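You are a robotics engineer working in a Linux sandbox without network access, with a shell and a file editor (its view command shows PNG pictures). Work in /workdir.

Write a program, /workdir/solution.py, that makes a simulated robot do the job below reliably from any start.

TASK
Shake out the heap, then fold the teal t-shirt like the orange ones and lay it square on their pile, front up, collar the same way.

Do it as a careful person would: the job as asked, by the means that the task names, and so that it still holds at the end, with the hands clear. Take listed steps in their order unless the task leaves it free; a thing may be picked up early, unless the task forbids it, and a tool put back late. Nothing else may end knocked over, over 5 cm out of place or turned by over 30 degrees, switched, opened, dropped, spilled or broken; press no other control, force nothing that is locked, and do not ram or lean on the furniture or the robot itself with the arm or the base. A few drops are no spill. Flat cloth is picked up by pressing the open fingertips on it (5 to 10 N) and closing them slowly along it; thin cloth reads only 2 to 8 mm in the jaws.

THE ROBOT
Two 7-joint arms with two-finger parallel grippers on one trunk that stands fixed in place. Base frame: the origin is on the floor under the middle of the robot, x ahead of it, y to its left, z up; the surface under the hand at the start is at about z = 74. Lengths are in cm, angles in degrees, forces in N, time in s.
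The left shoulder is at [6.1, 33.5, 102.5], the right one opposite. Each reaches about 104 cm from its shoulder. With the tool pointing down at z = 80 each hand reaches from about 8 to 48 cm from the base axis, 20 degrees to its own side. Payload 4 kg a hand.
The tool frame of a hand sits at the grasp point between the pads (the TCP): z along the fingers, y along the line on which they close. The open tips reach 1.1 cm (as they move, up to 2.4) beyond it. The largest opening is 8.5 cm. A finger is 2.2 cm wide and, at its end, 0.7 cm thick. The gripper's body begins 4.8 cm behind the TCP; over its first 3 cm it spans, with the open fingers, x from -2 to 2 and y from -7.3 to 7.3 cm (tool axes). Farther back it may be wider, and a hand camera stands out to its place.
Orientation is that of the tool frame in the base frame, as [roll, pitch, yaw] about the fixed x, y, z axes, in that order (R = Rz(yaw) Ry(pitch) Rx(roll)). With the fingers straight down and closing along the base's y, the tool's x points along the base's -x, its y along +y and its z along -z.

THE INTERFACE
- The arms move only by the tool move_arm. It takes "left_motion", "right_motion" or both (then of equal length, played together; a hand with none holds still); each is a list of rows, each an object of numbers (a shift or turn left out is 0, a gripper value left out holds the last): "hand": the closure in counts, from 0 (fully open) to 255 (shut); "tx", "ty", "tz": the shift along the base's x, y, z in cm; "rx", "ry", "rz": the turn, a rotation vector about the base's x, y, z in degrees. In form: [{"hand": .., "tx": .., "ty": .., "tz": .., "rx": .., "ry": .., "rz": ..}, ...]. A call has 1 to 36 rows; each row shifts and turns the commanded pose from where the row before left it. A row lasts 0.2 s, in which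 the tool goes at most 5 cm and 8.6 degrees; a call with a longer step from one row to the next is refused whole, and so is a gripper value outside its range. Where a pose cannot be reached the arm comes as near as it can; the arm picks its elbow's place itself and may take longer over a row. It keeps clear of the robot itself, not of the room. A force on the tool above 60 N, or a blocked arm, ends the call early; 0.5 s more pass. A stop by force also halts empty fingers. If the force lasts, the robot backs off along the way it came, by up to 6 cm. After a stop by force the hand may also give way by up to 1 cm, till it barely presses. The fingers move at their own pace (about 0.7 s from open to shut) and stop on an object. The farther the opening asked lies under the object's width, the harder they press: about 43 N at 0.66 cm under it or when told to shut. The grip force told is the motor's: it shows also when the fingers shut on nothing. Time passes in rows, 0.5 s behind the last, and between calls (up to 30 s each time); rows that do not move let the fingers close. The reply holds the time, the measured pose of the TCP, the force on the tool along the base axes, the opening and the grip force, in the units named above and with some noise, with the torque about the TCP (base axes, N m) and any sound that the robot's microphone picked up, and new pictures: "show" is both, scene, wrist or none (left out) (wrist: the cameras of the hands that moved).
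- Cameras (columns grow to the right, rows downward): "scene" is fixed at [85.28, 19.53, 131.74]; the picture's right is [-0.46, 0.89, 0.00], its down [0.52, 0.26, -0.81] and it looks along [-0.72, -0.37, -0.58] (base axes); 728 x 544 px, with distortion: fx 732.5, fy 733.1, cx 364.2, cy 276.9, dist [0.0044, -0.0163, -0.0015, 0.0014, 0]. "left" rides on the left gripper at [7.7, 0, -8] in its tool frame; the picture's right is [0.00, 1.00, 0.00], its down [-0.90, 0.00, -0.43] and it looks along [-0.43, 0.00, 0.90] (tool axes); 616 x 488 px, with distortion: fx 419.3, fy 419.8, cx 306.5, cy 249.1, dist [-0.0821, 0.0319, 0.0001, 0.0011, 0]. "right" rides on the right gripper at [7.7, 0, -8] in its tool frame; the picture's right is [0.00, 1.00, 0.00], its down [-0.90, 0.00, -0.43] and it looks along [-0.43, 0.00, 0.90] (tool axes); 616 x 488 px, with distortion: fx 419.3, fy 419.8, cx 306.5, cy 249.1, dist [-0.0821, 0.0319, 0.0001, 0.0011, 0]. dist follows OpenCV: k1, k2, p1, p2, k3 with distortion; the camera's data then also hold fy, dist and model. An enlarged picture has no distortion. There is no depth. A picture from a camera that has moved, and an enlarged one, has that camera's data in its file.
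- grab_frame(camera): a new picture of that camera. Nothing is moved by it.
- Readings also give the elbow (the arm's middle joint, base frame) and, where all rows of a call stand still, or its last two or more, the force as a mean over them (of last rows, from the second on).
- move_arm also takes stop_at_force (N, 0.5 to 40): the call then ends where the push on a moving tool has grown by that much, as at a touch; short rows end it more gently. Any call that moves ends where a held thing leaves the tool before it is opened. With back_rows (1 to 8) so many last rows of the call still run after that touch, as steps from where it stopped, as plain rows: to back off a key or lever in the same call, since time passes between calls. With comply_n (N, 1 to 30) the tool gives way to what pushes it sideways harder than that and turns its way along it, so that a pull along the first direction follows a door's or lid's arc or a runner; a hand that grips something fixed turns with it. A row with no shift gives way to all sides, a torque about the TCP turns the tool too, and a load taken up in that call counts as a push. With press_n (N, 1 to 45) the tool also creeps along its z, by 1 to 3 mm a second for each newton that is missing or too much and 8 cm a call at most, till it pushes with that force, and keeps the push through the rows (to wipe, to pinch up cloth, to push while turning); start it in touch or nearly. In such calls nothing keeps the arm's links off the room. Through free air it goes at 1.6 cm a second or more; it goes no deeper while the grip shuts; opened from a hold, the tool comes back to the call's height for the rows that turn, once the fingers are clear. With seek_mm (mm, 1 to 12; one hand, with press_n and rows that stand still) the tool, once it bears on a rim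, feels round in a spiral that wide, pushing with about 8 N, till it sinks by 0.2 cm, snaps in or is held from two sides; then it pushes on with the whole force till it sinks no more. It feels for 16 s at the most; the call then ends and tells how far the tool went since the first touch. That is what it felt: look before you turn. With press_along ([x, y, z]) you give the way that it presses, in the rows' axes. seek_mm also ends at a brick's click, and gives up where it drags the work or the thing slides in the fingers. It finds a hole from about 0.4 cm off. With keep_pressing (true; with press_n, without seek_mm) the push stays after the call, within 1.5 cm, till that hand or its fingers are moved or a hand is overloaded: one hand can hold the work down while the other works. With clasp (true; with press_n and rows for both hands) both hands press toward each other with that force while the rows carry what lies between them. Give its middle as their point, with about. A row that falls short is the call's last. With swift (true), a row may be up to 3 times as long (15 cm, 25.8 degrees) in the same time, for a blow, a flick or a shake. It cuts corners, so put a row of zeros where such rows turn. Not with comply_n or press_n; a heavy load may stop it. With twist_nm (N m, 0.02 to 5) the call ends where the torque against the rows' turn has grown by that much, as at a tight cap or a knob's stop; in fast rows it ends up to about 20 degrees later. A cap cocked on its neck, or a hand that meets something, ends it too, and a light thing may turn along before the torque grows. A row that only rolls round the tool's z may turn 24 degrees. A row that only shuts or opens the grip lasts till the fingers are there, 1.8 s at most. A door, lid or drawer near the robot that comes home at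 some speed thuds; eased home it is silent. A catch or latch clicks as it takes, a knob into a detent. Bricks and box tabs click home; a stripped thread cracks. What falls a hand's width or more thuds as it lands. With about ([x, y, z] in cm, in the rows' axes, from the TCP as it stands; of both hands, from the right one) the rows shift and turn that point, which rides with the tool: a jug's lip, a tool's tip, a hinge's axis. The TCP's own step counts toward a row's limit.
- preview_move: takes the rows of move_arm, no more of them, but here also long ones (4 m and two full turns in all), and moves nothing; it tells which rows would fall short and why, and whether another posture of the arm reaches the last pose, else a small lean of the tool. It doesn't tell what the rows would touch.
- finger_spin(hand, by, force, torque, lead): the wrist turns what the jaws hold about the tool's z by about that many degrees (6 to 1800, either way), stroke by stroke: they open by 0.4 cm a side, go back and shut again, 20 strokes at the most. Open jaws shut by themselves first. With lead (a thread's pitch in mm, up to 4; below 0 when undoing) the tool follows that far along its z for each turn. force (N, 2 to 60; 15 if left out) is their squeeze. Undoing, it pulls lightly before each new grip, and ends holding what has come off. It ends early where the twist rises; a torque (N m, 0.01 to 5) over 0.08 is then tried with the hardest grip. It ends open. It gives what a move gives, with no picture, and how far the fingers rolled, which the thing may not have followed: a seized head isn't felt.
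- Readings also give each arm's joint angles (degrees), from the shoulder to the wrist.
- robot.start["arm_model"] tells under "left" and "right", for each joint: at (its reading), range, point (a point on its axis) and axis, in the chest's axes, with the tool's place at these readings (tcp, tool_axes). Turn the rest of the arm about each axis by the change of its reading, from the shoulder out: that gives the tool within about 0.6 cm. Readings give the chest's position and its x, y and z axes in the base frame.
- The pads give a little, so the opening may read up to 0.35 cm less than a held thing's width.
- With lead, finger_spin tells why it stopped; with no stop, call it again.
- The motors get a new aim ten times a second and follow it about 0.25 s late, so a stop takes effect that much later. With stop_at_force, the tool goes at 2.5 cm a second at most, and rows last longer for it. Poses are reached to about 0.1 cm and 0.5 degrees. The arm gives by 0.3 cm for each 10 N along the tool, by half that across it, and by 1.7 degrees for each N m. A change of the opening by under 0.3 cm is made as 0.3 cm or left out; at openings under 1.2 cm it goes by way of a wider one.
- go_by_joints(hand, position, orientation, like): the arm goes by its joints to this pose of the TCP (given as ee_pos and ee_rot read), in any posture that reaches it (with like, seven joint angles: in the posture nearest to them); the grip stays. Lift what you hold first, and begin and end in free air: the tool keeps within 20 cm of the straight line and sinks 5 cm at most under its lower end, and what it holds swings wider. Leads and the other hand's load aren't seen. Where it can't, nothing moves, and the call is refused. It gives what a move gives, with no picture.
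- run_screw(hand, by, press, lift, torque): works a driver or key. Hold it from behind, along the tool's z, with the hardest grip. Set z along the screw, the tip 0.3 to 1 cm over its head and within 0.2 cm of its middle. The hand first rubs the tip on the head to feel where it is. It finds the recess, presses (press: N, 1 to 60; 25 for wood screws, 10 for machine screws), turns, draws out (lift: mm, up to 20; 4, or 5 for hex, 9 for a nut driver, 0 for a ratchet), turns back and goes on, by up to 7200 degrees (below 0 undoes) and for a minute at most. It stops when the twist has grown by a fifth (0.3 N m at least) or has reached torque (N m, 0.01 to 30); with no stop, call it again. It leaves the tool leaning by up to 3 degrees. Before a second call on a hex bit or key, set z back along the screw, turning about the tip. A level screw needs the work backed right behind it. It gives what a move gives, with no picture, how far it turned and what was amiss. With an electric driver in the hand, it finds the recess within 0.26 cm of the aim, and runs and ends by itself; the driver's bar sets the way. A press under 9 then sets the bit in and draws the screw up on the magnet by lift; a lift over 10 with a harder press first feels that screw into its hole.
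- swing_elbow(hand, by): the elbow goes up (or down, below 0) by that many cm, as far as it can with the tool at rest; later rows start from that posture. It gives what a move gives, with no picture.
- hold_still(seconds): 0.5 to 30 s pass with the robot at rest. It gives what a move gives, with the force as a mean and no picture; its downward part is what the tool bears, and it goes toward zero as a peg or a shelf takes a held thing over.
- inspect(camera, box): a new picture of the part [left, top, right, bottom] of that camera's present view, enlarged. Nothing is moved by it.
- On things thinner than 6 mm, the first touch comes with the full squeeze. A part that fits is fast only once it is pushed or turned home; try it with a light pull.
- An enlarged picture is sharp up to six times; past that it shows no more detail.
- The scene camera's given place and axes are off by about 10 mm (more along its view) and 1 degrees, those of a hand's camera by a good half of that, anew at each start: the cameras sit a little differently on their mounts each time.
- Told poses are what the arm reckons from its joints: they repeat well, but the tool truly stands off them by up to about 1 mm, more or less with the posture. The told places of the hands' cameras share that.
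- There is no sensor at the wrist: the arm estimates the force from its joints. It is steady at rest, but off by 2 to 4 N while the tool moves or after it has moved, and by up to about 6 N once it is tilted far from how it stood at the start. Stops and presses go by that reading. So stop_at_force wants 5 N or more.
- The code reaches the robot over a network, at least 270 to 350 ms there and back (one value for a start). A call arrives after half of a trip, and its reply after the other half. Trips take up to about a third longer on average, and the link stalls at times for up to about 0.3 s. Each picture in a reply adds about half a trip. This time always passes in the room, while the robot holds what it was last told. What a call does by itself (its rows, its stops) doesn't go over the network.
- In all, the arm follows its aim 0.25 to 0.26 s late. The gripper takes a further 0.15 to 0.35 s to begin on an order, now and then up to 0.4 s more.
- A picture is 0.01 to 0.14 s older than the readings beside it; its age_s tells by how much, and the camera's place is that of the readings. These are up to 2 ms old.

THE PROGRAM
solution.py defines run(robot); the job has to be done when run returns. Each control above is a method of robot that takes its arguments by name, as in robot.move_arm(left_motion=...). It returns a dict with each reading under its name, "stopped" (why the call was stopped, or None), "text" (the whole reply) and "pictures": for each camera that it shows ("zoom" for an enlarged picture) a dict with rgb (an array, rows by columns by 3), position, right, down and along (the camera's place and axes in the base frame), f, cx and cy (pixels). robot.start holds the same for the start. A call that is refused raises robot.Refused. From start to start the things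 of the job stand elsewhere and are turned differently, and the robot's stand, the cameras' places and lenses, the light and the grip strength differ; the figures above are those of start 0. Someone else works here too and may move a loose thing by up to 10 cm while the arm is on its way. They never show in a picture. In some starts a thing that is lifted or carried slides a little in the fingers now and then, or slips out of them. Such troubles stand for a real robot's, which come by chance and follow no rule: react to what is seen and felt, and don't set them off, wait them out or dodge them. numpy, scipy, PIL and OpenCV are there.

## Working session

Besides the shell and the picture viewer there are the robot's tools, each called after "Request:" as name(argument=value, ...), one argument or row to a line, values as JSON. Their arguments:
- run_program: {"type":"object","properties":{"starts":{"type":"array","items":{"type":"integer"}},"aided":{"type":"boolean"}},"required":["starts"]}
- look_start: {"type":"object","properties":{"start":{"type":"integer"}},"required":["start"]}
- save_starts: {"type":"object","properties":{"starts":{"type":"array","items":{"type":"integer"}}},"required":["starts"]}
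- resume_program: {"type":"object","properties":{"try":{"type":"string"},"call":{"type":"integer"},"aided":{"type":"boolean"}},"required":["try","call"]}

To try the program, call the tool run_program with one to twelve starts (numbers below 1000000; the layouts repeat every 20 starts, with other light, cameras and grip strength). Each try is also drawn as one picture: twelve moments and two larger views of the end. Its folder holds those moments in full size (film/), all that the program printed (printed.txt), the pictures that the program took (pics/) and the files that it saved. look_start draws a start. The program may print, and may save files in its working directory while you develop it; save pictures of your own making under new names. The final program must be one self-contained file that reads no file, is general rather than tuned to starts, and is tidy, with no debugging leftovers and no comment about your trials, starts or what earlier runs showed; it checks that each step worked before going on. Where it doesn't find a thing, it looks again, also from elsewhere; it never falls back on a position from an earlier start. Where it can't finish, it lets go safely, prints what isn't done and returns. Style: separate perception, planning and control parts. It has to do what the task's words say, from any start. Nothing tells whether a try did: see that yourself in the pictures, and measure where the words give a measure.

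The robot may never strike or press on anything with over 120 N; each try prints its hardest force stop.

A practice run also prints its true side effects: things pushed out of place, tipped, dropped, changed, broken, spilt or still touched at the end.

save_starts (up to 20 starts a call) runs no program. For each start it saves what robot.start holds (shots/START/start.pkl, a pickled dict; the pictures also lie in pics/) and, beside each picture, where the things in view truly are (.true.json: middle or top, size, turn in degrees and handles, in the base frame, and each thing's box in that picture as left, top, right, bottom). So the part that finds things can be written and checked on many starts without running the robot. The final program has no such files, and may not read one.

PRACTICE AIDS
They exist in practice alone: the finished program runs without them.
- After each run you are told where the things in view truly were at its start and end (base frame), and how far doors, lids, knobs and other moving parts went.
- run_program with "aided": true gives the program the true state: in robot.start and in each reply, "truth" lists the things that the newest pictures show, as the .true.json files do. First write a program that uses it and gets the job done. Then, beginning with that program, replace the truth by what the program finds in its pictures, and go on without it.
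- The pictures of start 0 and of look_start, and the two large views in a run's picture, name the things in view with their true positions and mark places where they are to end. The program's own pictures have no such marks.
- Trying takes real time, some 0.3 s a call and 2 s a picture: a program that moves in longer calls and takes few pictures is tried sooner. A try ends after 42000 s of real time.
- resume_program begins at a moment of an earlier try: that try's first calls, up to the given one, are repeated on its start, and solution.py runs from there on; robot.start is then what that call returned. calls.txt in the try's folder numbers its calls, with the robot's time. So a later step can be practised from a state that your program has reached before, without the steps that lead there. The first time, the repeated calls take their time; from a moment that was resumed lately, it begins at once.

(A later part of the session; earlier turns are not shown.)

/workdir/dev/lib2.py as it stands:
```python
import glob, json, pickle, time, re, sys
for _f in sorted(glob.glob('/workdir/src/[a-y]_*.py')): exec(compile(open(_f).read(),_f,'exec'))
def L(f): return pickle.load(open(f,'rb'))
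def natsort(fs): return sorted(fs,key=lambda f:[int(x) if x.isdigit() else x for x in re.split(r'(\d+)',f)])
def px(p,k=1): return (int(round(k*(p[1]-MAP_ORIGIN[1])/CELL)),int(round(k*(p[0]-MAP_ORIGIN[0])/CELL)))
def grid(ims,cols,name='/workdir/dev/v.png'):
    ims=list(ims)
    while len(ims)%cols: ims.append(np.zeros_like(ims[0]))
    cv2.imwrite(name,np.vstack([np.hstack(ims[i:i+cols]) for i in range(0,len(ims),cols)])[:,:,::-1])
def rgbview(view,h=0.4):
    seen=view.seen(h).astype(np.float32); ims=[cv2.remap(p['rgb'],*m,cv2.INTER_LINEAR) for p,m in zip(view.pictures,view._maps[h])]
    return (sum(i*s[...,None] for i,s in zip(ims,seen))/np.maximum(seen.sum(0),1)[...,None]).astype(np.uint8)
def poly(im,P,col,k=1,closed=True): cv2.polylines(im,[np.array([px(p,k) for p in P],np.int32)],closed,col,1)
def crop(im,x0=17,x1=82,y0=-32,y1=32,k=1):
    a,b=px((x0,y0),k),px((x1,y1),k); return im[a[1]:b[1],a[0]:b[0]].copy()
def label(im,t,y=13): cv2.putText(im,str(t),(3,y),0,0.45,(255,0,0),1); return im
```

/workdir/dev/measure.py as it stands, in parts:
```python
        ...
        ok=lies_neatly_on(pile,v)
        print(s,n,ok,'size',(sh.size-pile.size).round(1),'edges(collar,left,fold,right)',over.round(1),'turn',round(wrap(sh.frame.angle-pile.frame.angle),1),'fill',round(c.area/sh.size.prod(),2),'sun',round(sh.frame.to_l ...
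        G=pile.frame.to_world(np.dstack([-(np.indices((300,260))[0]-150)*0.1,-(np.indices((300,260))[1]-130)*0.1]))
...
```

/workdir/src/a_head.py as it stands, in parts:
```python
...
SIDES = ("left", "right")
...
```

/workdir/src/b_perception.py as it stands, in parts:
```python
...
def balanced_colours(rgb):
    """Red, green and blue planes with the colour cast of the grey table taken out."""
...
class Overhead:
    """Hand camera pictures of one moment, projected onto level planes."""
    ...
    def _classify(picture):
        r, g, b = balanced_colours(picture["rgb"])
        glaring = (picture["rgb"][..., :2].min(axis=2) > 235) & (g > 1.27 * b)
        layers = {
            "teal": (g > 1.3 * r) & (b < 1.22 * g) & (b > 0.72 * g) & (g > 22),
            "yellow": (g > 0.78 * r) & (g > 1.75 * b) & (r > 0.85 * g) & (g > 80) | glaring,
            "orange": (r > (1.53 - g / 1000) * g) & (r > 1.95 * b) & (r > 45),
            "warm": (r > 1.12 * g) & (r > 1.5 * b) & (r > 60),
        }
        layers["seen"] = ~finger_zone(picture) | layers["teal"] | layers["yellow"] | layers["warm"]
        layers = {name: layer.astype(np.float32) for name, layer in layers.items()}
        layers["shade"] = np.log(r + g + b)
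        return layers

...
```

View /workdir/dev/v.png

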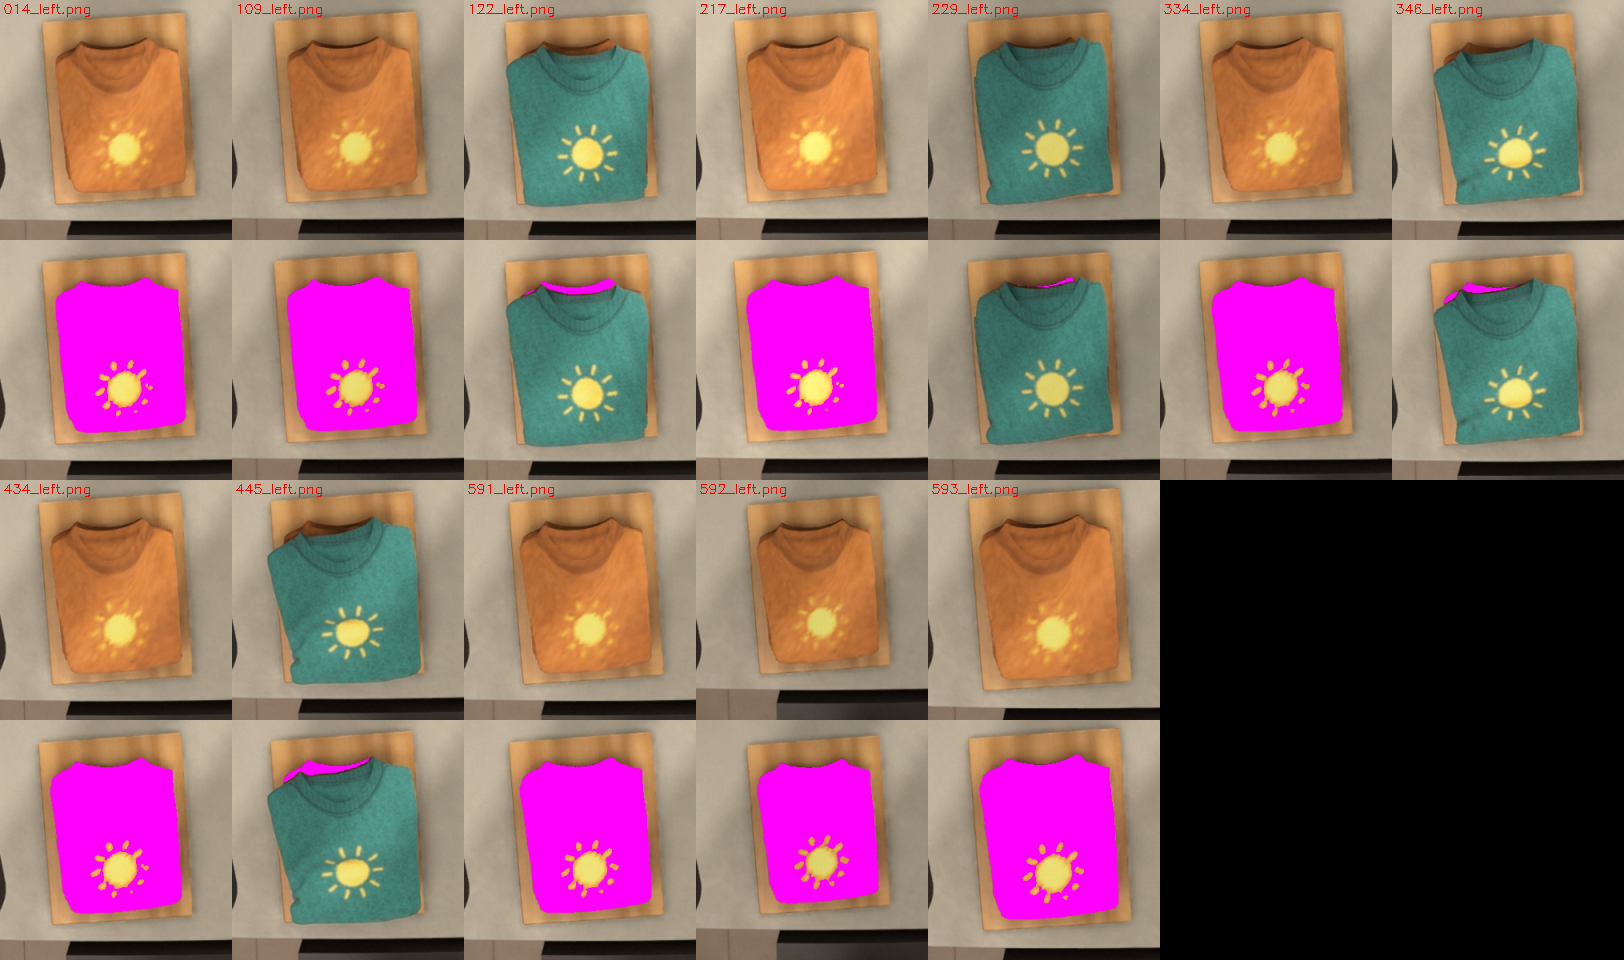

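```bash
cd /workdir && cat > dev/t_sun.py <<'EOF'
exec(open('/workdir/dev/lib2.py').read())
def pics():
    for f in natsort(glob.glob('/workdir/dev/keep/*.pkl')):
        for n,p in L(f):
            if n[:3]!='000': yield f[-8:-4]+':'+n[:3],p
    for run in natsort(glob.glob('/workdir/runs/02[14]_*')+glob.glob('/workdir/runs/031_*')):
        for f in natsort(glob.glob(run+'/look*.pkl')):
            d=L(f)
            if len(d['pictures'])==1: yield run[-3:]+':'+f[-6:-4],d['pictures'][0]
if __name__=='__main__':
  for name,p in pics():
    v=Overhead([p]); r,g,b=balanced_colours(p['rgb']); Ly=v.layers[0]
    kind='teal' if Ly['teal'][170:470,200:420].sum()>Ly['orange'][170:470,200:420].sum() else 'orange'
    m=np.uint8(Ly[kind]); m[:,:150]=0; m[:,470:]=0; cs,_=cv2.findContours(m,cv2.RETR_EXTERNAL,cv2.CHAIN_APPROX_NONE); full=np.zeros_like(m); cv2.fillPoly(full,[max(cs,key=cv2.contourArea)],1)
    d=cv2.distanceTransform(full&(1-m),cv2.DIST_L2,5); k=d>0.4*d.max()
    board=cv2.erode(np.uint8((Ly['warm']>0)&(cv2.dilate(full,np.ones((7,7),np.uint8))==0)),np.ones((3,3),np.uint8))>0
    print(name,kind,p['rgb'][k].mean(0).round(),'g/b',np.percentile((g/b)[k],[5,50]).round(2),'g/r',np.percentile((g/r)[k],[5,50,95]).round(2),'found %.2f'%Ly['yellow'][k].mean(),'| board g/b',np.percentile((g/b)[board],[50,99]).round(2),'g/r',np.percentile((g/r)[board],[50,99]).round(2))
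EOF
python dev/t_sun.py
```

```text
2010:014 orange [248. 211.  67.] g/b [2.67 2.82] g/r [0.85 0.86 0.86] found 1.00 | board g/b [1.39 1.5 ] g/r [0.79 0.83]
2010:123 orange [254. 223.  71.] g/b [2.68 2.79] g/r [0.87 0.88 0.89] found 1.00 | board g/b [1.38 1.49] g/r [0.79 0.83]
2010:135 teal [241. 208.  73.] g/b [2.51 2.55] g/r [0.87 0.87 0.88] found 1.00 | board g/b [1.41 1.52] g/r [0.77 0.82]
2010:140 teal [221. 192.  67.] g/b [2.53 2.57] g/r [0.87 0.87 0.88] found 1.00 | board g/b [1.41 1.53] g/r [0.77 0.82]
2011:015 orange [254. 229.  81.] g/b [2.53 2.61] g/r [0.87 0.88 0.89] found 1.00 | board g/b [1.36 1.48] g/r [0.79 0.82]
2011:137 orange [254. 229.  81.] g/b [2.53 2.63] g/r [0.87 0.87 0.88] found 1.00 | board g/b [1.36 1.47] g/r [0.79 0.82]
2011:149 teal [243. 221.  86.] g/b [2.26 2.42] g/r [0.88 0.89 0.9 ] found 1.00 | board g/b [1.38 1.75] g/r [0.77 0.81]
2011:266 orange [242. 215.  76.] g/b [2.52 2.62] g/r [0.86 0.87 0.87] found 1.00 | board g/b [1.36 1.47] g/r [0.79 0.82]
2011:277 teal [237. 216.  86.] g/b [2.26 2.36] g/r [0.89 0.9  0.91] found 1.00 | board g/b [1.39 1.49] g/r [0.77 0.81]
2011:282 teal [252. 230.  89.] g/b [2.27 2.45] g/r [0.87 0.89 0.92] found 1.00 | board g/b [1.38 1.49] g/r [0.77 0.81]
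2012:015 orange [241. 205.  65.] g/b [2.68 2.81] g/r [0.84 0.84 0.85] found 1.00 | board g/b [1.38 1.47] g/r [0.78 0.82]
2012:144 orange [219. 187.  58.] g/b [2.67 2.83] g/r [0.84 0.85 0.85] found 1.00 | board g/b [1.38 1.48] g/r [0.79 0.83]
2012:156 teal [229. 200.  69.] g/b [2.54 2.59] g/r [0.86 0.86 0.87] found 1.00 | board g/b [1.4  1.51] g/r [0.78 0.82]
2012:249 orange [219. 187.  58.] g/b [2.69 2.83] g/r [0.84 0.85 0.85] found 1.00 | board g/b [1.39 1.49] g/r [0.79 0.83]
2012:260 teal [242. 211.  74.] g/b [2.51 2.55] g/r [0.86 0.86 0.87] found 1.00 | board g/b [1.38 1.48] g/r [0.78 0.82]
2012:264 teal [229. 199.  69.] g/b [2.53 2.57] g/r [0.86 0.87 0.87] found 1.00 | board g/b [1.39 1.49] g/r [0.79 0.82]
2013:014 orange [255. 221.  78.] g/b [2.43 2.5 ] g/r [0.89 0.9  0.91] found 1.00 | board g/b [1.35 1.45] g/r [0.8  0.83]
2013:134 orange [254. 219.  78.] g/b [2.44 2.5 ] g/r [0.88 0.89 0.9 ] found 1.00 | board g/b [1.35 1.45] g/r [0.79 0.82]
2013:146 teal [236. 206.  77.] g/b [2.29 2.37] g/r [0.89 0.9  0.91] found 1.00 | board g/b [1.38 1.46] g/r [0.79 0.82]
2013:151 teal [244. 213.  81.] g/b [2.27 2.34] g/r [0.9  0.9  0.91] found 1.00 | board g/b [1.38 1.46] g/r [0.79 0.82]
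2014:014 orange [202. 173.  58.] g/b [2.68 2.79] g/r [0.83 0.84 0.85] found 1.00 | board g/b [1.39 1.5 ] g/r [0.78 0.82]
2014:111 orange [229. 196.  67.] g/b [2.64 2.76] g/r [0.84 0.85 0.85] found 1.00 | board g/b [1.39 1.5 ] g/r [0.78 0.82]
2014:124 teal [208. 183.  68.] g/b [2.48 2.53] g/r [0.86 0.87 0.87] found 1.00 | board g/b [1.4  1.51] g/r [0.76 0.82]
2014:128 teal [229. 201.  76.] g/b [2.47 2.52] g/r [0.86 0.87 0.87] found 1.00 | board g/b [1.41 1.51] g/r [0.77 0.82]
2015:015 orange [235. 212.  77.] g/b [2.46 2.54] g/r [0.87 0.87 0.88] found 1.00 | board g/b [1.36 1.47] g/r [0.79 0.82]
2015:100 orange [254. 235.  86.] g/b [2.42 2.51] g/r [0.88 0.9  0.9 ] found 1.00 | board g/b [1.36 1.46] g/r [0.79 0.82]
2015:113 teal [241. 222.  88.] g/b [2.26 2.32] g/r [0.88 0.89 0.9 ] found 1.00 | board g/b [1.37 1.47] g/r [0.79 0.81]
2015:207 orange [254. 237.  87.] g/b [2.44 2.52] g/r [0.89 0.9  0.91] found 1.00 | board g/b [1.36 1.46] g/r [0.79 0.82]
2015:219 teal [231. 213.  85.] g/b [2.28 2.33] g/r [0.89 0.89 0.9 ] found 1.00 | board g/b [1.38 1.48] g/r [0.79 0.82]
2015:223 teal [249. 230.  92.] g/b [2.27 2.32] g/r [0.89 0.89 0.9 ] found 1.00 | board g/b [1.37 1.46] g/r [0.79 0.82]
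2016:014 orange [224. 189.  57.] g/b [2.66 2.81] g/r [0.85 0.86 0.86] found 1.00 | board g/b [1.38 1.53] g/r [0.78 0.81]
2016:185 orange [217. 182.  55.] g/b [2.67 2.8 ] g/r [0.85 0.86 0.87] found 1.00 | board g/b [1.38 1.53] g/r [0.78 0.81]
2016:196 teal [243. 211.  73.] g/b [2.4  2.47] g/r [0.87 0.88 0.89] found 1.00 | board g/b [1.41 1.53] g/r [0.78 0.81]
2016:200 teal [212. 184.  62.] g/b [2.41 2.56] g/r [0.87 0.88 0.89] found 1.00 | board g/b [1.41 1.55] g/r [0.78 0.81]
2017:015 orange [230. 202.  80.] g/b [2.17 2.27] g/r [0.91 0.91 0.92] found 1.00 | board g/b [1.37 1.48] g/r [0.8  0.83]
2017:145 orange [236. 207.  82.] g/b [2.18 2.25] g/r [0.9  0.91 0.91] found 1.00 | board g/b [1.37 1.48] g/r [0.79 0.82]
2017:157 teal [235. 205.  80.] g/b [2.19 2.31] g/r [0.89 0.9  0.92] found 1.00 | board g/b [1.4  1.49] g/r [0.78 0.81]
2017:162 teal [231. 203.  80.] g/b [2.08 2.29] g/r [0.89 0.9  0.93] found 1.00 | board g/b [1.39 1.48] g/r [0.78 0.81]
2018:015 orange [237. 211.  77.] g/b [2.42 2.51] g/r [0.88 0.89 0.89] found 1.00 | board g/b [1.36 1.47] g/r [0.8  0.83]
2018:154 orange [249. 221.  82.] g/b [2.4  2.48] g/r [0.88 0.88 0.88] found 1.00 | board g/b [1.35 1.46] g/r [0.79 0.82]
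2018:165 teal [245. 223.  90.] g/b [2.21 2.27] g/r [0.9  0.9  0.91] found 1.00 | board g/b [1.37 1.47] g/r [0.79 0.82]
2018:169 teal [242. 219.  87.] g/b [2.24 2.29] g/r [0.89 0.9  0.9 ] found 1.00 | board g/b [1.36 1.45] g/r [0.79 0.82]
2019:015 orange [254. 234.  86.] g/b [2.35 2.43] g/r [0.94 0.95 0.96] found 1.00 | board g/b [1.35 1.46] g/r [0.8  0.82]
2019:106 orange [254. 247.  91.] g/b [2.33 2.41] g/r [0.99 1.01 1.01] found 1.00 | board g/b [1.35 1.45] g/r [0.79 0.82]
2019:118 teal [254. 247.  99.] g/b [2.19 2.24] g/r [1.   1.01 1.01] found 1.00 | board g/b [1.37 1.46] g/r [0.79 0.82]
2019:122 teal [247. 214.  82.] g/b [2.27 2.33] g/r [0.89 0.9  0.91] found 1.00 | board g/b [1.37 1.46] g/r [0.79 0.82]
3000:012 orange [216. 184.  61.] g/b [2.58 2.72] g/r [0.86 0.87 0.88] found 1.00 | board g/b [1.37 1.48] g/r [0.79 0.82]
3000:132 orange [238. 203.  68.] g/b [2.56 2.68] g/r [0.87 0.87 0.88] found 1.00 | board g/b [1.36 1.63] g/r [0.79 0.82]
3000:145 teal [213. 186.  68.] g/b [2.39 2.44] g/r [0.88 0.89 0.89] found 1.00 | board g/b [1.39 1.49] g/r [0.78 0.81]
3000:149 teal [228. 198.  73.] g/b [2.36 2.45] g/r [0.88 0.89 0.9 ] found 1.00 | board g/b [1.39 1.48] g/r [0.79 0.82]
3001:014 orange [246. 230. 116.] g/b [1.63 1.68] g/r [0.97 1.   1.01] found 0.23 | board g/b [1.37 1.5 ] g/r [0.79 0.82]
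3001:109 orange [235. 219. 110.] g/b [1.64 1.7 ] g/r [0.97 1.01 1.01] found 0.25 | board g/b [1.38 1.51] g/r [0.79 0.82]
3001:122 teal [250. 230. 113.] g/b [1.6  1.78] g/r [0.95 0.99 1.01] found 0.75 | board g/b [1.41 1.84] g/r [0.78 0.82]
3001:217 orange [255. 243. 125.] g/b [1.63 1.67] g/r [1.01 1.03 1.04] found 1.00 | board g/b [1.38 1.5 ] g/r [0.79 0.83]
3001:229 teal [221. 207. 105.] g/b [1.62 1.69] g/r [0.99 1.   1.02] found 0.03 | board g/b [1.4  1.54] g/r [0.78 0.82]
3001:334 orange [236. 221. 113.] g/b [1.63 1.67] g/r [0.98 1.01 1.02] found 0.14 | board g/b [1.38 1.5 ] g/r [0.79 0.82]
3001:346 teal [246. 233. 127.] g/b [1.49 1.54] g/r [0.97 1.03 1.04] found 0.58 | board g/b [1.4  1.75] g/r [0.78 0.82]
3001:434 orange [243. 227. 115.] g/b [1.64 1.69] g/r [0.98 1.01 1.01] found 0.17 | board g/b [1.38 1.51] g/r [0.79 0.82]
3001:445 teal [241. 226. 115.] g/b [1.59 1.68] g/r [0.98 1.01 1.03] found 0.25 | board g/b [1.42 1.85] g/r [0.78 0.82]
3001:591 orange [240. 226. 118.] g/b [1.63 1.65] g/r [1.   1.01 1.02] found 0.00 | board g/b [1.38 2.34] g/r [0.79 0.83]
3001:592 orange [223. 210. 110.] g/b [1.61 1.64] g/r [1.   1.02 1.02] found 0.00 | board g/b [1.39 2.42] g/r [0.79 0.84]
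3001:593 orange [235. 221. 115.] g/b [1.63 1.65] g/r [1.   1.01 1.02] found 0.00 | board g/b [1.38 1.51] g/r [0.79 0.82]
3002:014 orange [254. 234.  99.] g/b [2.16 2.21] g/r [0.93 0.95 0.95] found 1.00 | board g/b [1.35 1.45] g/r [0.8  0.83]
3002:146 orange [254. 239. 102.] g/b [2.14 2.19] g/r [0.95 0.96 0.96] found 1.00 | board g/b [1.34 1.44] g/r [0.79 0.82]
3002:157 teal [254. 240. 110.] g/b [1.99 2.04] g/r [0.95 0.96 0.98] found 1.00 | board g/b [1.35 1.55] g/r [0.79 0.82]
3002:162 teal [254. 235. 107.] g/b [1.98 2.06] g/r [0.92 0.94 0.95] found 1.00 | board g/b [1.35 1.56] g/r [0.79 0.82]
3003:014 orange [254. 254. 134.] g/b [1.75 1.8 ] g/r [0.98 0.99 0.99] found 1.00 | board g/b [1.33 1.41] g/r [0.8  0.84]
3003:153 orange [255. 254. 129.] g/b [1.81 1.87] g/r [0.99 0.99 0.99] found 1.00 | board g/b [1.34 1.42] g/r [0.8  0.83]
3003:164 teal [254. 252. 120.] g/b [1.78 1.96] g/r [0.94 0.99 0.99] found 1.00 | board g/b [1.32 1.4 ] g/r [0.8  0.82]
3003:169 teal [254. 243. 121.] g/b [1.76 1.86] g/r [0.91 0.95 0.97] found 1.00 | board g/b [1.33 1.41] g/r [0.8  0.83]
3004:015 orange [254. 243.  97.] g/b [2.28 2.35] g/r [0.9  0.91 0.92] found 1.00 | board g/b [1.37 1.47] g/r [0.8  0.83]
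3004:125 orange [254. 245.  98.] g/b [2.26 2.34] g/r [0.91 0.92 0.93] found 1.00 | board g/b [1.37 1.47] g/r [0.8  0.83]
3004:138 teal [254. 253. 114.] g/b [2.05 2.09] g/r [0.94 0.95 0.96] found 1.00 | board g/b [1.39 1.48] g/r [0.78 0.81]
3004:142 teal [254. 254. 114.] g/b [2.05 2.11] g/r [0.95 0.96 0.96] found 1.00 | board g/b [1.39 1.48] g/r [0.78 0.81]
106:02 orange [254. 248. 112.] g/b [1.96 2.01] g/r [0.97 0.98 0.99] found 1.00 | board g/b [1.35 1.46] g/r [0.8  0.83]
106:12 orange [252. 238. 107.] g/b [1.96 2.  ] g/r [0.94 0.94 0.95] found 1.00 | board g/b [1.35 1.46] g/r [0.79 0.82]
106:14 teal [254. 254. 123.] g/b [1.83 1.88] g/r [1.   1.   1.01] found 1.00 | board g/b [1.38 1.47] g/r [0.79 0.82]
108:02 orange [209. 166.  49.] g/b [2.76 2.9 ] g/r [0.83 0.83 0.84] found 1.00 | board g/b [1.38 1.51] g/r [0.77 0.82]
108:16 orange [199. 158.  46.] g/b [2.77 2.91] g/r [0.83 0.84 0.84] found 1.00 | board g/b [1.38 1.51] g/r [0.76 0.82]
108:18 teal [181. 149.  49.] g/b [2.58 2.62] g/r [0.86 0.86 0.87] found 1.00 | board g/b [1.44 1.55] g/r [0.74 0.81]
110:02 orange [255. 251.  98.] g/b [2.3  2.36] g/r [0.96 0.97 0.97] found 1.00 | board g/b [1.36 1.47] g/r [0.79 0.82]
110:13 orange [243. 220.  85.] g/b [2.32 2.38] g/r [0.89 0.89 0.9 ] found 1.00 | board g/b [1.37 1.48] g/r [0.79 0.82]
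110:15 teal [255. 248. 103.] g/b [2.13 2.21] g/r [0.94 0.96 0.98] found 1.00 | board g/b [1.38 1.46] g/r [0.79 0.82]
111:02 orange [255. 240.  88.] g/b [2.31 2.37] g/r [0.96 0.97 0.98] found 1.00 | board g/b [1.36 1.47] g/r [0.8  0.83]
111:13 orange [255. 225.  82.] g/b [2.33 2.39] g/r [0.91 0.91 0.92] found 1.00 | board g/b [1.37 1.48] g/r [0.8  0.83]
111:15 teal [255. 232.  87.] g/b [2.22 2.32] g/r [0.92 0.94 0.96] found 1.00 | board g/b [1.39 1.5 ] g/r [0.78 0.81]
112:02 orange [154. 139.  54.] g/b [2.3 2.4] g/r [0.89 0.9  0.91] found 1.00 | board g/b [1.39 1.54] g/r [0.79 0.83]
112:10 orange [161. 145.  57.] g/b [2.26 2.38] g/r [0.89 0.9  0.91] found 1.00 | board g/b [1.38 1.52] g/r [0.79 0.82]
112:12 teal [156. 148.  70.] g/b [1.94 1.99] g/r [0.94 0.94 0.95] found 1.00 | board g/b [1.4  1.52] g/r [0.77 0.81]
114:02 orange [255. 236.  87.] g/b [2.43 2.5 ] g/r [0.88 0.89 0.89] found 1.00 | board g/b [1.36 1.46] g/r [0.79 0.82]
114:11 orange [255. 246.  92.] g/b [2.44 2.52] g/r [0.93 0.93 0.94] found 1.00 | board g/b [1.37 1.47] g/r [0.79 0.82]
114:13 teal [255. 250. 104.] g/b [2.23 2.25] g/r [0.94 0.94 0.95] found 1.00 | board g/b [1.38 1.47] g/r [0.78 0.82]
114:22 orange [255. 245.  91.] g/b [2.44 2.5 ] g/r [0.92 0.93 0.93] found 1.00 | board g/b [1.37 1.47] g/r [0.79 0.82]
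114:24 teal [246. 228.  92.] g/b [2.23 2.33] g/r [0.88 0.89 0.9 ] found 1.00 | board g/b [1.38 1.48] g/r [0.79 0.82]
100:02 orange [229. 200.  63.] g/b [2.69 2.81] g/r [0.85 0.86 0.86] found 1.00 | board g/b [1.39 1.5 ] g/r [0.79 0.82]
100:13 orange [247. 216.  69.] g/b [2.66 2.79] g/r [0.86 0.86 0.86] found 1.00 | board g/b [1.39 1.5 ] g/r [0.79 0.82]
100:15 teal [254. 231.  84.] g/b [2.43 2.47] g/r [0.88 0.89 0.9 ] found 1.00 | board g/b [1.4  1.49] g/r [0.77 0.82]
100:16 teal [235. 211.  75.] g/b [2.48 2.53] g/r [0.87 0.88 0.89] found 1.00 | board g/b [1.41 1.5 ] g/r [0.77 0.82]
101:02 orange [255. 237.  83.] g/b [2.45 2.54] g/r [0.93 0.94 0.95] found 1.00 | board g/b [1.37 1.46] g/r [0.79 0.82]
101:37 orange [255. 224.  78.] g/b [2.48 2.57] g/r [0.89 0.9  0.9 ] found 1.00 | board g/b [1.37 1.46] g/r [0.8  0.83]
101:39 teal [250. 220.  82.] g/b [2.33 2.39] g/r [0.89 0.9  0.9 ] found 1.00 | board g/b [1.39 1.73] g/r [0.78 0.82]
101:40 teal [254. 231.  85.] g/b [2.32 2.41] g/r [0.9  0.92 0.93] found 1.00 | board g/b [1.38 1.69] g/r [0.78 0.82]
109:02 orange [238. 217.  79.] g/b [2.53 2.65] g/r [0.87 0.87 0.88] found 1.00 | board g/b [1.36 1.46] g/r [0.8  0.83]
109:11 orange [254. 239.  88.] g/b [2.53 2.64] g/r [0.88 0.89 0.9 ] found 1.00 | board g/b [1.36 1.46] g/r [0.8  0.82]
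109:13 teal [246. 228.  88.] g/b [2.44 2.51] g/r [0.87 0.88 0.89] found 1.00 | board g/b [1.37 1.57] g/r [0.8  0.82]
109:14 teal [248. 232.  93.] g/b [2.34 2.43] g/r [0.88 0.89 0.9 ] found 1.00 | board g/b [1.37 1.57] g/r [0.79 0.82]
115:02 orange [245. 219.  87.] g/b [2.24 2.31] g/r [0.9  0.9  0.91] found 1.00 | board g/b [1.37 1.48] g/r [0.79 0.82]
115:21 orange [243. 217.  86.] g/b [2.24 2.31] g/r [0.9 0.9 0.9] found 1.00 | board g/b [1.37 1.48] g/r [0.79 0.82]
115:23 teal [240. 221.  98.] g/b [2.05 2.07] g/r [0.92 0.93 0.93] found 1.00 | board g/b [1.38 1.46] g/r [0.78 0.81]
115:24 teal [215. 197.  85.] g/b [2.04 2.1 ] g/r [0.91 0.92 0.92] found 1.00 | board g/b [1.38 1.47] g/r [0.78 0.81]
116:02 orange [255. 254. 111.] g/b [2.16 2.23] g/r [0.99 1.   1.  ] found 1.00 | board g/b [1.34 1.45] g/r [0.8  0.82]
116:13 orange [226. 205.  87.] g/b [2.17 2.27] g/r [0.9  0.9  0.91] found 1.00 | board g/b [1.34 1.45] g/r [0.79 0.82]
116:15 teal [238. 216.  94.] g/b [2.18 2.22] g/r [0.9  0.91 0.91] found 1.00 | board g/b [1.35 1.45] g/r [0.79 0.81]
116:16 teal [246. 224.  99.] g/b [2.1  2.18] g/r [0.9  0.92 0.92] found 1.00 | board g/b [1.36 1.46] g/r [0.79 0.82]
117:02 orange [253. 236. 100.] g/b [2.19 2.28] g/r [0.89 0.9  0.9 ] found 1.00 | board g/b [1.35 1.47] g/r [0.79 0.82]
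117:14 orange [254. 247. 104.] g/b [2.21 2.29] g/r [0.92 0.93 0.94] found 1.00 | board g/b [1.35 1.46] g/r [0.79 0.82]
117:16 teal [254. 254. 122.] g/b [1.93 2.02] g/r [0.96 0.96 0.96] found 1.00 | board g/b [1.37 1.47] g/r [0.78 0.81]
117:17 teal [254. 254. 121.] g/b [1.93 2.03] g/r [0.96 0.96 0.96] found 1.00 | board g/b [1.37 1.46] g/r [0.78 0.82]
118:02 orange [246. 217.  81.] g/b [2.43 2.48] g/r [0.88 0.88 0.89] found 1.00 | board g/b [1.36 1.46] g/r [0.8  0.82]
119:02 orange [215. 171.  48.] g/b [2.77 2.94] g/r [0.85 0.85 0.86] found 1.00 | board g/b [1.4  1.53] g/r [0.79 0.82]
119:13 orange [239. 190.  54.] g/b [2.77 2.9 ] g/r [0.85 0.85 0.86] found 1.00 | board g/b [1.39 1.52] g/r [0.79 0.82]
119:15 teal [203. 166.  52.] g/b [2.56 2.64] g/r [0.87 0.88 0.88] found 1.00 | board g/b [1.42 1.55] g/r [0.78 0.82]
119:16 teal [238. 195.  62.] g/b [2.55 2.61] g/r [0.88 0.88 0.89] found 1.00 | board g/b [1.41 1.54] g/r [0.79 0.83]
201:02 orange [241. 213.  81.] g/b [2.34 2.44] g/r [0.88 0.89 0.89] found 1.00 | board g/b [1.35 1.45] g/r [0.79 0.82]
201:10 orange [227. 201.  77.] g/b [2.37 2.44] g/r [0.88 0.89 0.89] found 1.00 | board g/b [1.36 1.46] g/r [0.79 0.82]
201:12 teal [236. 212.  87.] g/b [2.22 2.27] g/r [0.89 0.9  0.91] found 1.00 | board g/b [1.37 1.46] g/r [0.79 0.81]
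201:24 orange [244. 216.  83.] g/b [2.36 2.45] g/r [0.88 0.89 0.9 ] found 1.00 | board g/b [1.36 1.46] g/r [0.8  0.83]
201:26 teal [240. 216.  90.] g/b [2.18 2.24] g/r [0.9  0.9  0.91] found 1.00 | board g/b [1.37 1.46] g/r [0.78 0.81]
201:27 teal [252. 227.  95.] g/b [2.18 2.23] g/r [0.9  0.91 0.91] found 1.00 | board g/b [1.37 1.46] g/r [0.78 0.81]
202:02 orange [255. 250. 126.] g/b [1.78 1.81] g/r [1.   1.01 1.02] found 1.00 | board g/b [1.32 1.42] g/r [0.8  0.83]
202:11 orange [255. 246. 124.] g/b [1.78 1.81] g/r [0.98 0.99 1.  ] found 1.00 | board g/b [1.32 1.41] g/r [0.8  0.83]
202:13 teal [255. 255. 141.] g/b [1.61 1.64] g/r [1.02 1.03 1.03] found 1.00 | board g/b [1.33 1.42] g/r [0.8  0.84]
202:14 teal [255. 245. 129.] g/b [1.68 1.72] g/r [0.98 1.   1.  ] found 1.00 | board g/b [1.33 1.42] g/r [0.8  0.83]
203:02 orange [228. 193.  59.] g/b [2.71 2.85] g/r [0.84 0.85 0.85] found 1.00 | board g/b [1.38 1.48] g/r [0.78 0.82]
203:14 orange [233. 197.  60.] g/b [2.7  2.82] g/r [0.84 0.85 0.85] found 1.00 | board g/b [1.37 1.47] g/r [0.78 0.82]
203:16 teal [234. 202.  69.] g/b [2.53 2.57] g/r [0.86 0.87 0.87] found 1.00 | board g/b [1.39 1.47] g/r [0.77 0.81]
203:17 teal [212. 183.  61.] g/b [2.57 2.6 ] g/r [0.86 0.87 0.87] found 1.00 | board g/b [1.4  1.48] g/r [0.77 0.81]
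204:02 orange [255. 240.  85.] g/b [2.38 2.43] g/r [1.03 1.04 1.04] found 1.00 | board g/b [1.35 1.45] g/r [0.8  0.82]
204:12 orange [255. 244.  87.] g/b [2.38 2.44] g/r [1.05 1.06 1.06] found 1.00 | board g/b [1.35 1.45] g/r [0.8  0.83]
204:14 teal [255. 242.  92.] g/b [2.19 2.23] g/r [1.   1.06 1.07] found 1.00 | board g/b [1.37 1.64] g/r [0.79 0.82]
204:26 orange [255. 252.  90.] g/b [2.35 2.42] g/r [1.07 1.09 1.1 ] found 1.00 | board g/b [1.34 1.44] g/r [0.8  0.85]
204:28 teal [255. 254.  99.] g/b [2.19 2.24] g/r [1.08 1.1  1.1 ] found 1.00 | board g/b [1.36 1.45] g/r [0.79 0.82]
204:29 teal [255. 255. 102.] g/b [2.11 2.15] g/r [1.1  1.1  1.11] found 1.00 | board g/b [1.35 1.44] g/r [0.8  0.84]
205:02 orange [249. 207.  64.] g/b [2.72 2.84] g/r [0.85 0.85 0.86] found 1.00 | board g/b [1.38 1.46] g/r [0.79 0.82]
205:16 orange [227. 188.  57.] g/b [2.75 2.87] g/r [0.85 0.85 0.86] found 1.00 | board g/b [1.39 1.47] g/r [0.79 0.83]
205:18 teal [237. 202.  69.] g/b [2.5  2.56] g/r [0.86 0.87 0.87] found 1.00 | board g/b [1.39 1.6 ] g/r [0.78 0.8 ]
205:19 teal [250. 215.  75.] g/b [2.45 2.55] g/r [0.87 0.88 0.91] found 1.00 | board g/b [1.39 1.61] g/r [0.78 0.8 ]
207:02 orange [255. 225.  84.] g/b [2.4  2.51] g/r [0.88 0.88 0.89] found 1.00 | board g/b [1.39 1.49] g/r [0.79 0.82]
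207:14 orange [255. 229.  85.] g/b [2.41 2.5 ] g/r [0.9  0.91 0.92] found 1.00 | board g/b [1.39 1.49] g/r [0.8  0.83]
207:16 teal [251. 222.  85.] g/b [2.32 2.4 ] g/r [0.88 0.89 0.9 ] found 1.00 | board g/b [1.4  1.49] g/r [0.78 0.81]
207:17 teal [249. 222.  86.] g/b [2.28 2.39] g/r [0.88 0.89 0.9 ] found 1.00 | board g/b [1.4 1.5] g/r [0.78 0.82]
213:02 orange [214. 188.  78.] g/b [1.92 2.12] g/r [0.9  0.93 0.97] found 1.00 | board g/b [1.4  1.58] g/r [0.78 0.81]
213:11 orange [222. 195.  81.] g/b [1.91 2.08] g/r [0.89 0.93 0.96] found 1.00 | board g/b [1.39 1.56] g/r [0.78 0.8 ]
213:13 teal [222. 193.  79.] g/b [1.85 2.16] g/r [0.86 0.92 0.97] found 1.00 | board g/b [1.42 1.71] g/r [0.77 0.8 ]
213:14 teal [222. 191.  77.] g/b [1.93 2.2 ] g/r [0.86 0.92 0.96] found 1.00 | board g/b [1.43 1.7 ] g/r [0.78 0.81]
218:02 orange [226. 204.  76.] g/b [2.29 2.34] g/r [0.89 0.9  0.9 ] found 1.00 | board g/b [1.34 1.48] g/r [0.79 0.82]
218:13 orange [226. 205.  76.] g/b [2.28 2.35] g/r [0.89 0.9  0.9 ] found 1.00 | board g/b [1.34 1.48] g/r [0.79 0.81]
218:15 teal [245. 226.  92.] g/b [2.07 2.15] g/r [0.9  0.92 0.93] found 1.00 | board g/b [1.37 1.56] g/r [0.79 0.82]
218:16 teal [227. 210.  85.] g/b [2.07 2.17] g/r [0.91 0.92 0.93] found 1.00 | board g/b [1.37 1.55] g/r [0.79 0.82]
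```

```bash
cd /workdir && cat > dev/t_pale.py <<'EOF'
exec(open('/workdir/dev/lib2.py').read())
def pics():
    for run in natsort(glob.glob('/workdir/runs/03[567]_*')):
        for f in natsort(glob.glob(run+'/pics/*t.png'))[::3]: yield run[-4:],f[-14:],cv2.imread(f)[:,:,::-1].copy()
    for run in natsort(glob.glob('/workdir/runs/02[14]_*')+glob.glob('/workdir/runs/031_*')+glob.glob('/workdir/runs/01[45]_*')):
        for f in natsort(glob.glob(run+'/look*.pkl'))[::3]:
            for p in L(f)['pictures']: yield run[-4:],f[-6:-4],p['rgb']
    for f in natsort(glob.glob('/workdir/shots/*/start.pkl')):
        for s in SIDES: yield 's'+f.split('/')[-2],s,L(f)['pictures'][s]['rgb']
worst={}
for run,n,rgb in pics():
    r,g,b=balanced_colours(rgb); old=(g>0.78*r)&(g>1.75*b)&(r>0.85*g)&(g>80)|(rgb[...,:2].min(2)>235)&(g>1.27*b)
    far=cv2.dilate(np.uint8(old),np.ones((7,7),np.uint8))==0
    res=[]
    for k in (1.22,1.27,1.35,1.42):
        m=cv2.morphologyEx(np.uint8((g>0.94*r)&(g>k*b)&(r>0.85*g)&(g>150)&far),cv2.MORPH_OPEN,np.ones((3,3),np.uint8)); res.append(m)
    c=[int(m.sum()) for m in res]
    if c[0]>worst.get(run,([0],))[0][0]: worst[run]=(c,n,rgb,res[1])
ims=[]
for run,(c,n,rgb,m) in sorted(worst.items(),key=lambda t:-t[1][0][0])[:18]:
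    print(run,n,c); im=rgb.copy(); im[m>0]=(255,0,255); ims.append(label(cv2.resize(im,None,fx=0.42,fy=0.42,interpolation=cv2.INTER_AREA),f"{run} {c[1]}"))
grid(ims,6)
EOF
python dev/t_pale.py
```

```text
t207 16 [575, 526, 381, 249]
2017 s/162_left.png [569, 514, 390, 230]
t116 16 [569, 504, 354, 209]
3002 s/162_left.png [562, 481, 320, 176]
t205 19 [560, 506, 340, 219]
t109 13 [557, 515, 384, 256]
2016 s/196_left.png [550, 524, 374, 226]
2011 s/277_left.png [538, 467, 319, 186]
2019 s/122_left.png [535, 482, 342, 193]
art3 16 [534, 487, 365, 204]
2018 s/165_left.png [529, 476, 332, 215]
t101 40 [528, 488, 335, 203]
t218 16 [481, 455, 322, 199]
t100 16 [477, 442, 320, 181]
t119 16 [465, 454, 378, 263]
2010 s/135_left.png [461, 450, 313, 185]
2012 s/264_left.png [450, 431, 361, 233]
t203 16 [442, 430, 330, 189]
```

View /workdir/dev/v.png

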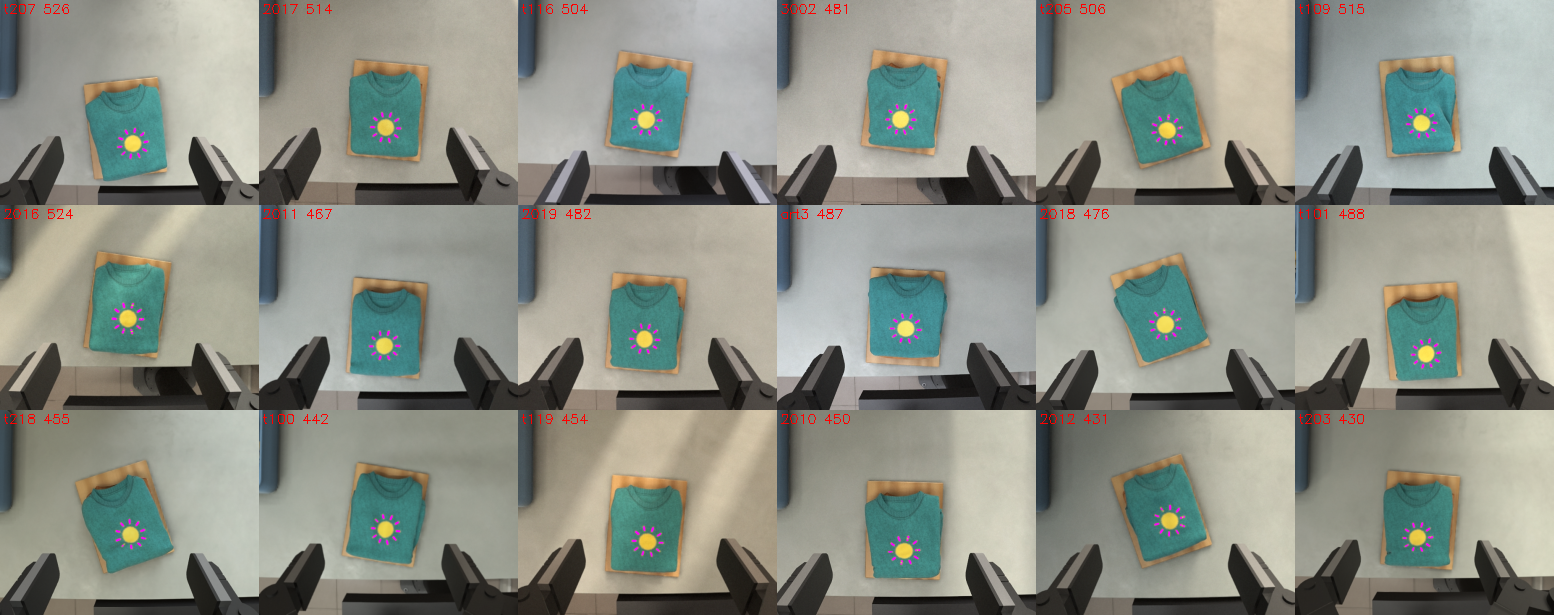

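```bash
cd /workdir && for r in "035 2010 2011 2012 2013 2014" "036 2015 2016 2017 2018 2019" "037 3000 3001 3002 3003 3004"; do python dev/measure.py $r; done > /tmp/m_old.txt
python - <<'EOF'
p='/workdir/src/b_perception.py'; s=open(p).read()
old='''        glaring = (picture["rgb"][..., :2].min(axis=2) > 235) & (g > 1.27 * b)
'''
new='''        washed_out = (picture["rgb"][..., :2].min(axis=2) > 235) | (g > 0.94 * r) & (r > 0.88 * g) & (g > 150)
'''
assert old in s; s=s.replace(old,new)
old='''(g > 80) | glaring,'''; assert old in s
s=s.replace(old,'''(g > 80) | washed_out & (g > 1.27 * b),''')
open(p,'w').write(s)
EOF
for r in "035 2010 2011 2012 2013 2014" "036 2015 2016 2017 2018 2019" "037 3000 3001 3002 3003 3004"; do python dev/measure.py $r; done > /tmp/m_new.txt
diff <(sed 's/edges(collar,left,fold,right)//' /tmp/m_old.txt) <(sed 's/edges(collar,left,fold,right)//' /tmp/m_new.txt)
sed -i 's/far=cv2.dilate(np.uint8(old),np.ones((7,7),np.uint8))==0/far=cv2.dilate(np.uint8(old),np.ones((61,61),np.uint8))==0/; s/(r>0.85\*g)&(g>150)&far/(r>0.88*g)\&(g>150)\&far/' dev/t_pale.py; python dev/t_pale.py
```

```text
1c1
< 2010 135_left.png True size [-0.1  1.5]  [-0.2  0.9  0.1  0.6] turn 0.0 fill 0.89 sun 0.0 stick 0.9 crease 0.012
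---
> 2010 135_left.png True size [-0.1  1.5]  [-0.2  0.9  0.1  0.6] turn 0.0 fill 0.89 sun -0.0 stick 0.9 crease 0.012
8c8
< 2012 264_left.png True size [-0.2 -0.4]  [ 0.2 -0.1 -0.4 -0.2] turn -1.6 fill 0.93 sun -1.0 stick 0.7 crease 0.015
---
> 2012 264_left.png True size [-0.2 -0.4]  [ 0.2 -0.1 -0.4 -0.2] turn -1.6 fill 0.93 sun -1.1 stick 0.7 crease 0.015
10c10
< 2013 151_left.png True size [-0.2  0.3]  [-1.   0.4  0.7  0.1] turn 2.8 fill 0.92 sun -0.3 stick 0.4 crease 0.013
---
> 2013 151_left.png True size [-0.2  0.3]  [-1.   0.4  0.7  0.1] turn 2.8 fill 0.92 sun -0.2 stick 0.4 crease 0.013
15,16c15,16
< 2015 223_left.png True size [0.1 0.6]  [ 0.1 -0.1  0.1  0.7] turn -0.8 fill 0.9 sun -0.7 stick 0.9 crease 0.012
< 2016 196_left.png True size [1.2 0. ]  [ 0.4  0.3  1.4 -0.2] turn 3.6 fill 0.94 sun -0.4 stick 0.5 crease 0.016
---
> 2015 223_left.png True size [0.1 0.6]  [ 0.1 -0.1  0.1  0.7] turn -0.8 fill 0.9 sun -0.6 stick 0.9 crease 0.012
> 2016 196_left.png True size [1.2 0. ]  [ 0.4  0.3  1.4 -0.2] turn 3.6 fill 0.94 sun -0.3 stick 0.5 crease 0.016
26,34c26,31
< 3000 149_left.png True size [-0.9 -1.1]  [-0.7 -0.3  0.2 -0.2] turn 3.0 fill 0.94 sun 0.3 stick 0.2 crease 0.014
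< 3001 122_left.png True size [-0.6  0.6]  [-1.3  0.7  0.7 -0.1] turn 0.5 fill 0.89 sun -0.8 stick 0.7 crease 0.015
< 3001 229_left.png no packet
< 3001 346_left.png True size [-0.7  0.5]  [-0.5  0.4  0.1  0.3] turn 5.3 fill 0.89 sun 0.2 stick 0.8 crease 0.017
< 3001 445_left.png no packet
< 3001 591_left.png no packet
< 3001 592_left.png no packet
< 3001 593_left.png no packet
< 3002 157_left.png True size [-0.7  0.5]  [-0.2  1.1 -0.1 -0.2] turn 7.9 fill 0.89 sun 1.0 stick 0.9 crease 0.012
---
> 3000 149_left.png True size [-0.9 -1.1]  [-0.7 -0.3  0.2 -0.2] turn 3.0 fill 0.94 sun 0.3 stick 0.2 crease 0.013
> 3001 122_left.png True size [-0.6  0.6]  [-1.3  0.7  0.7 -0.1] turn 0.5 fill 0.89 sun -0.5 stick 0.7 crease 0.015
> 3001 229_left.png True size [-0.4 -0.5]  [-0.6 -0.1  0.2 -0.4] turn -0.9 fill 0.92 sun -1.0 stick 0.5 crease 0.015
> 3001 346_left.png True size [-0.7  0.5]  [-0.5  0.4  0.1  0.3] turn 5.3 fill 0.89 sun 0.4 stick 0.8 crease 0.017
> 3001 445_left.png True size [-0.2  1.4]  [-0.9  1.3  0.9  0.3] turn 6.0 fill 0.88 sun 0.5 stick 1.0 crease 0.017
> 3002 157_left.png True size [-0.7  0.5]  [-0.2  1.1 -0.1 -0.2] turn 7.9 fill 0.89 sun 1.1 stick 0.9 crease 0.012
art2 07 [99, 72, 28, 14]
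2018 /029_right.png [72, 72, 34, 0]
3001 s/343_left.png [54, 54, 26, 15]
t115 07 [54, 54, 31, 14]
rt16 04 [33, 28, 9, 0]
art4 04 [17, 9, 0, 0]
3003 /027_right.png [12, 12, 0, 0]
s1022 left [12, 12, 0, 0]
t118 04 [9, 9, 9, 9]
s1025 right [9, 0, 0, 0]
```

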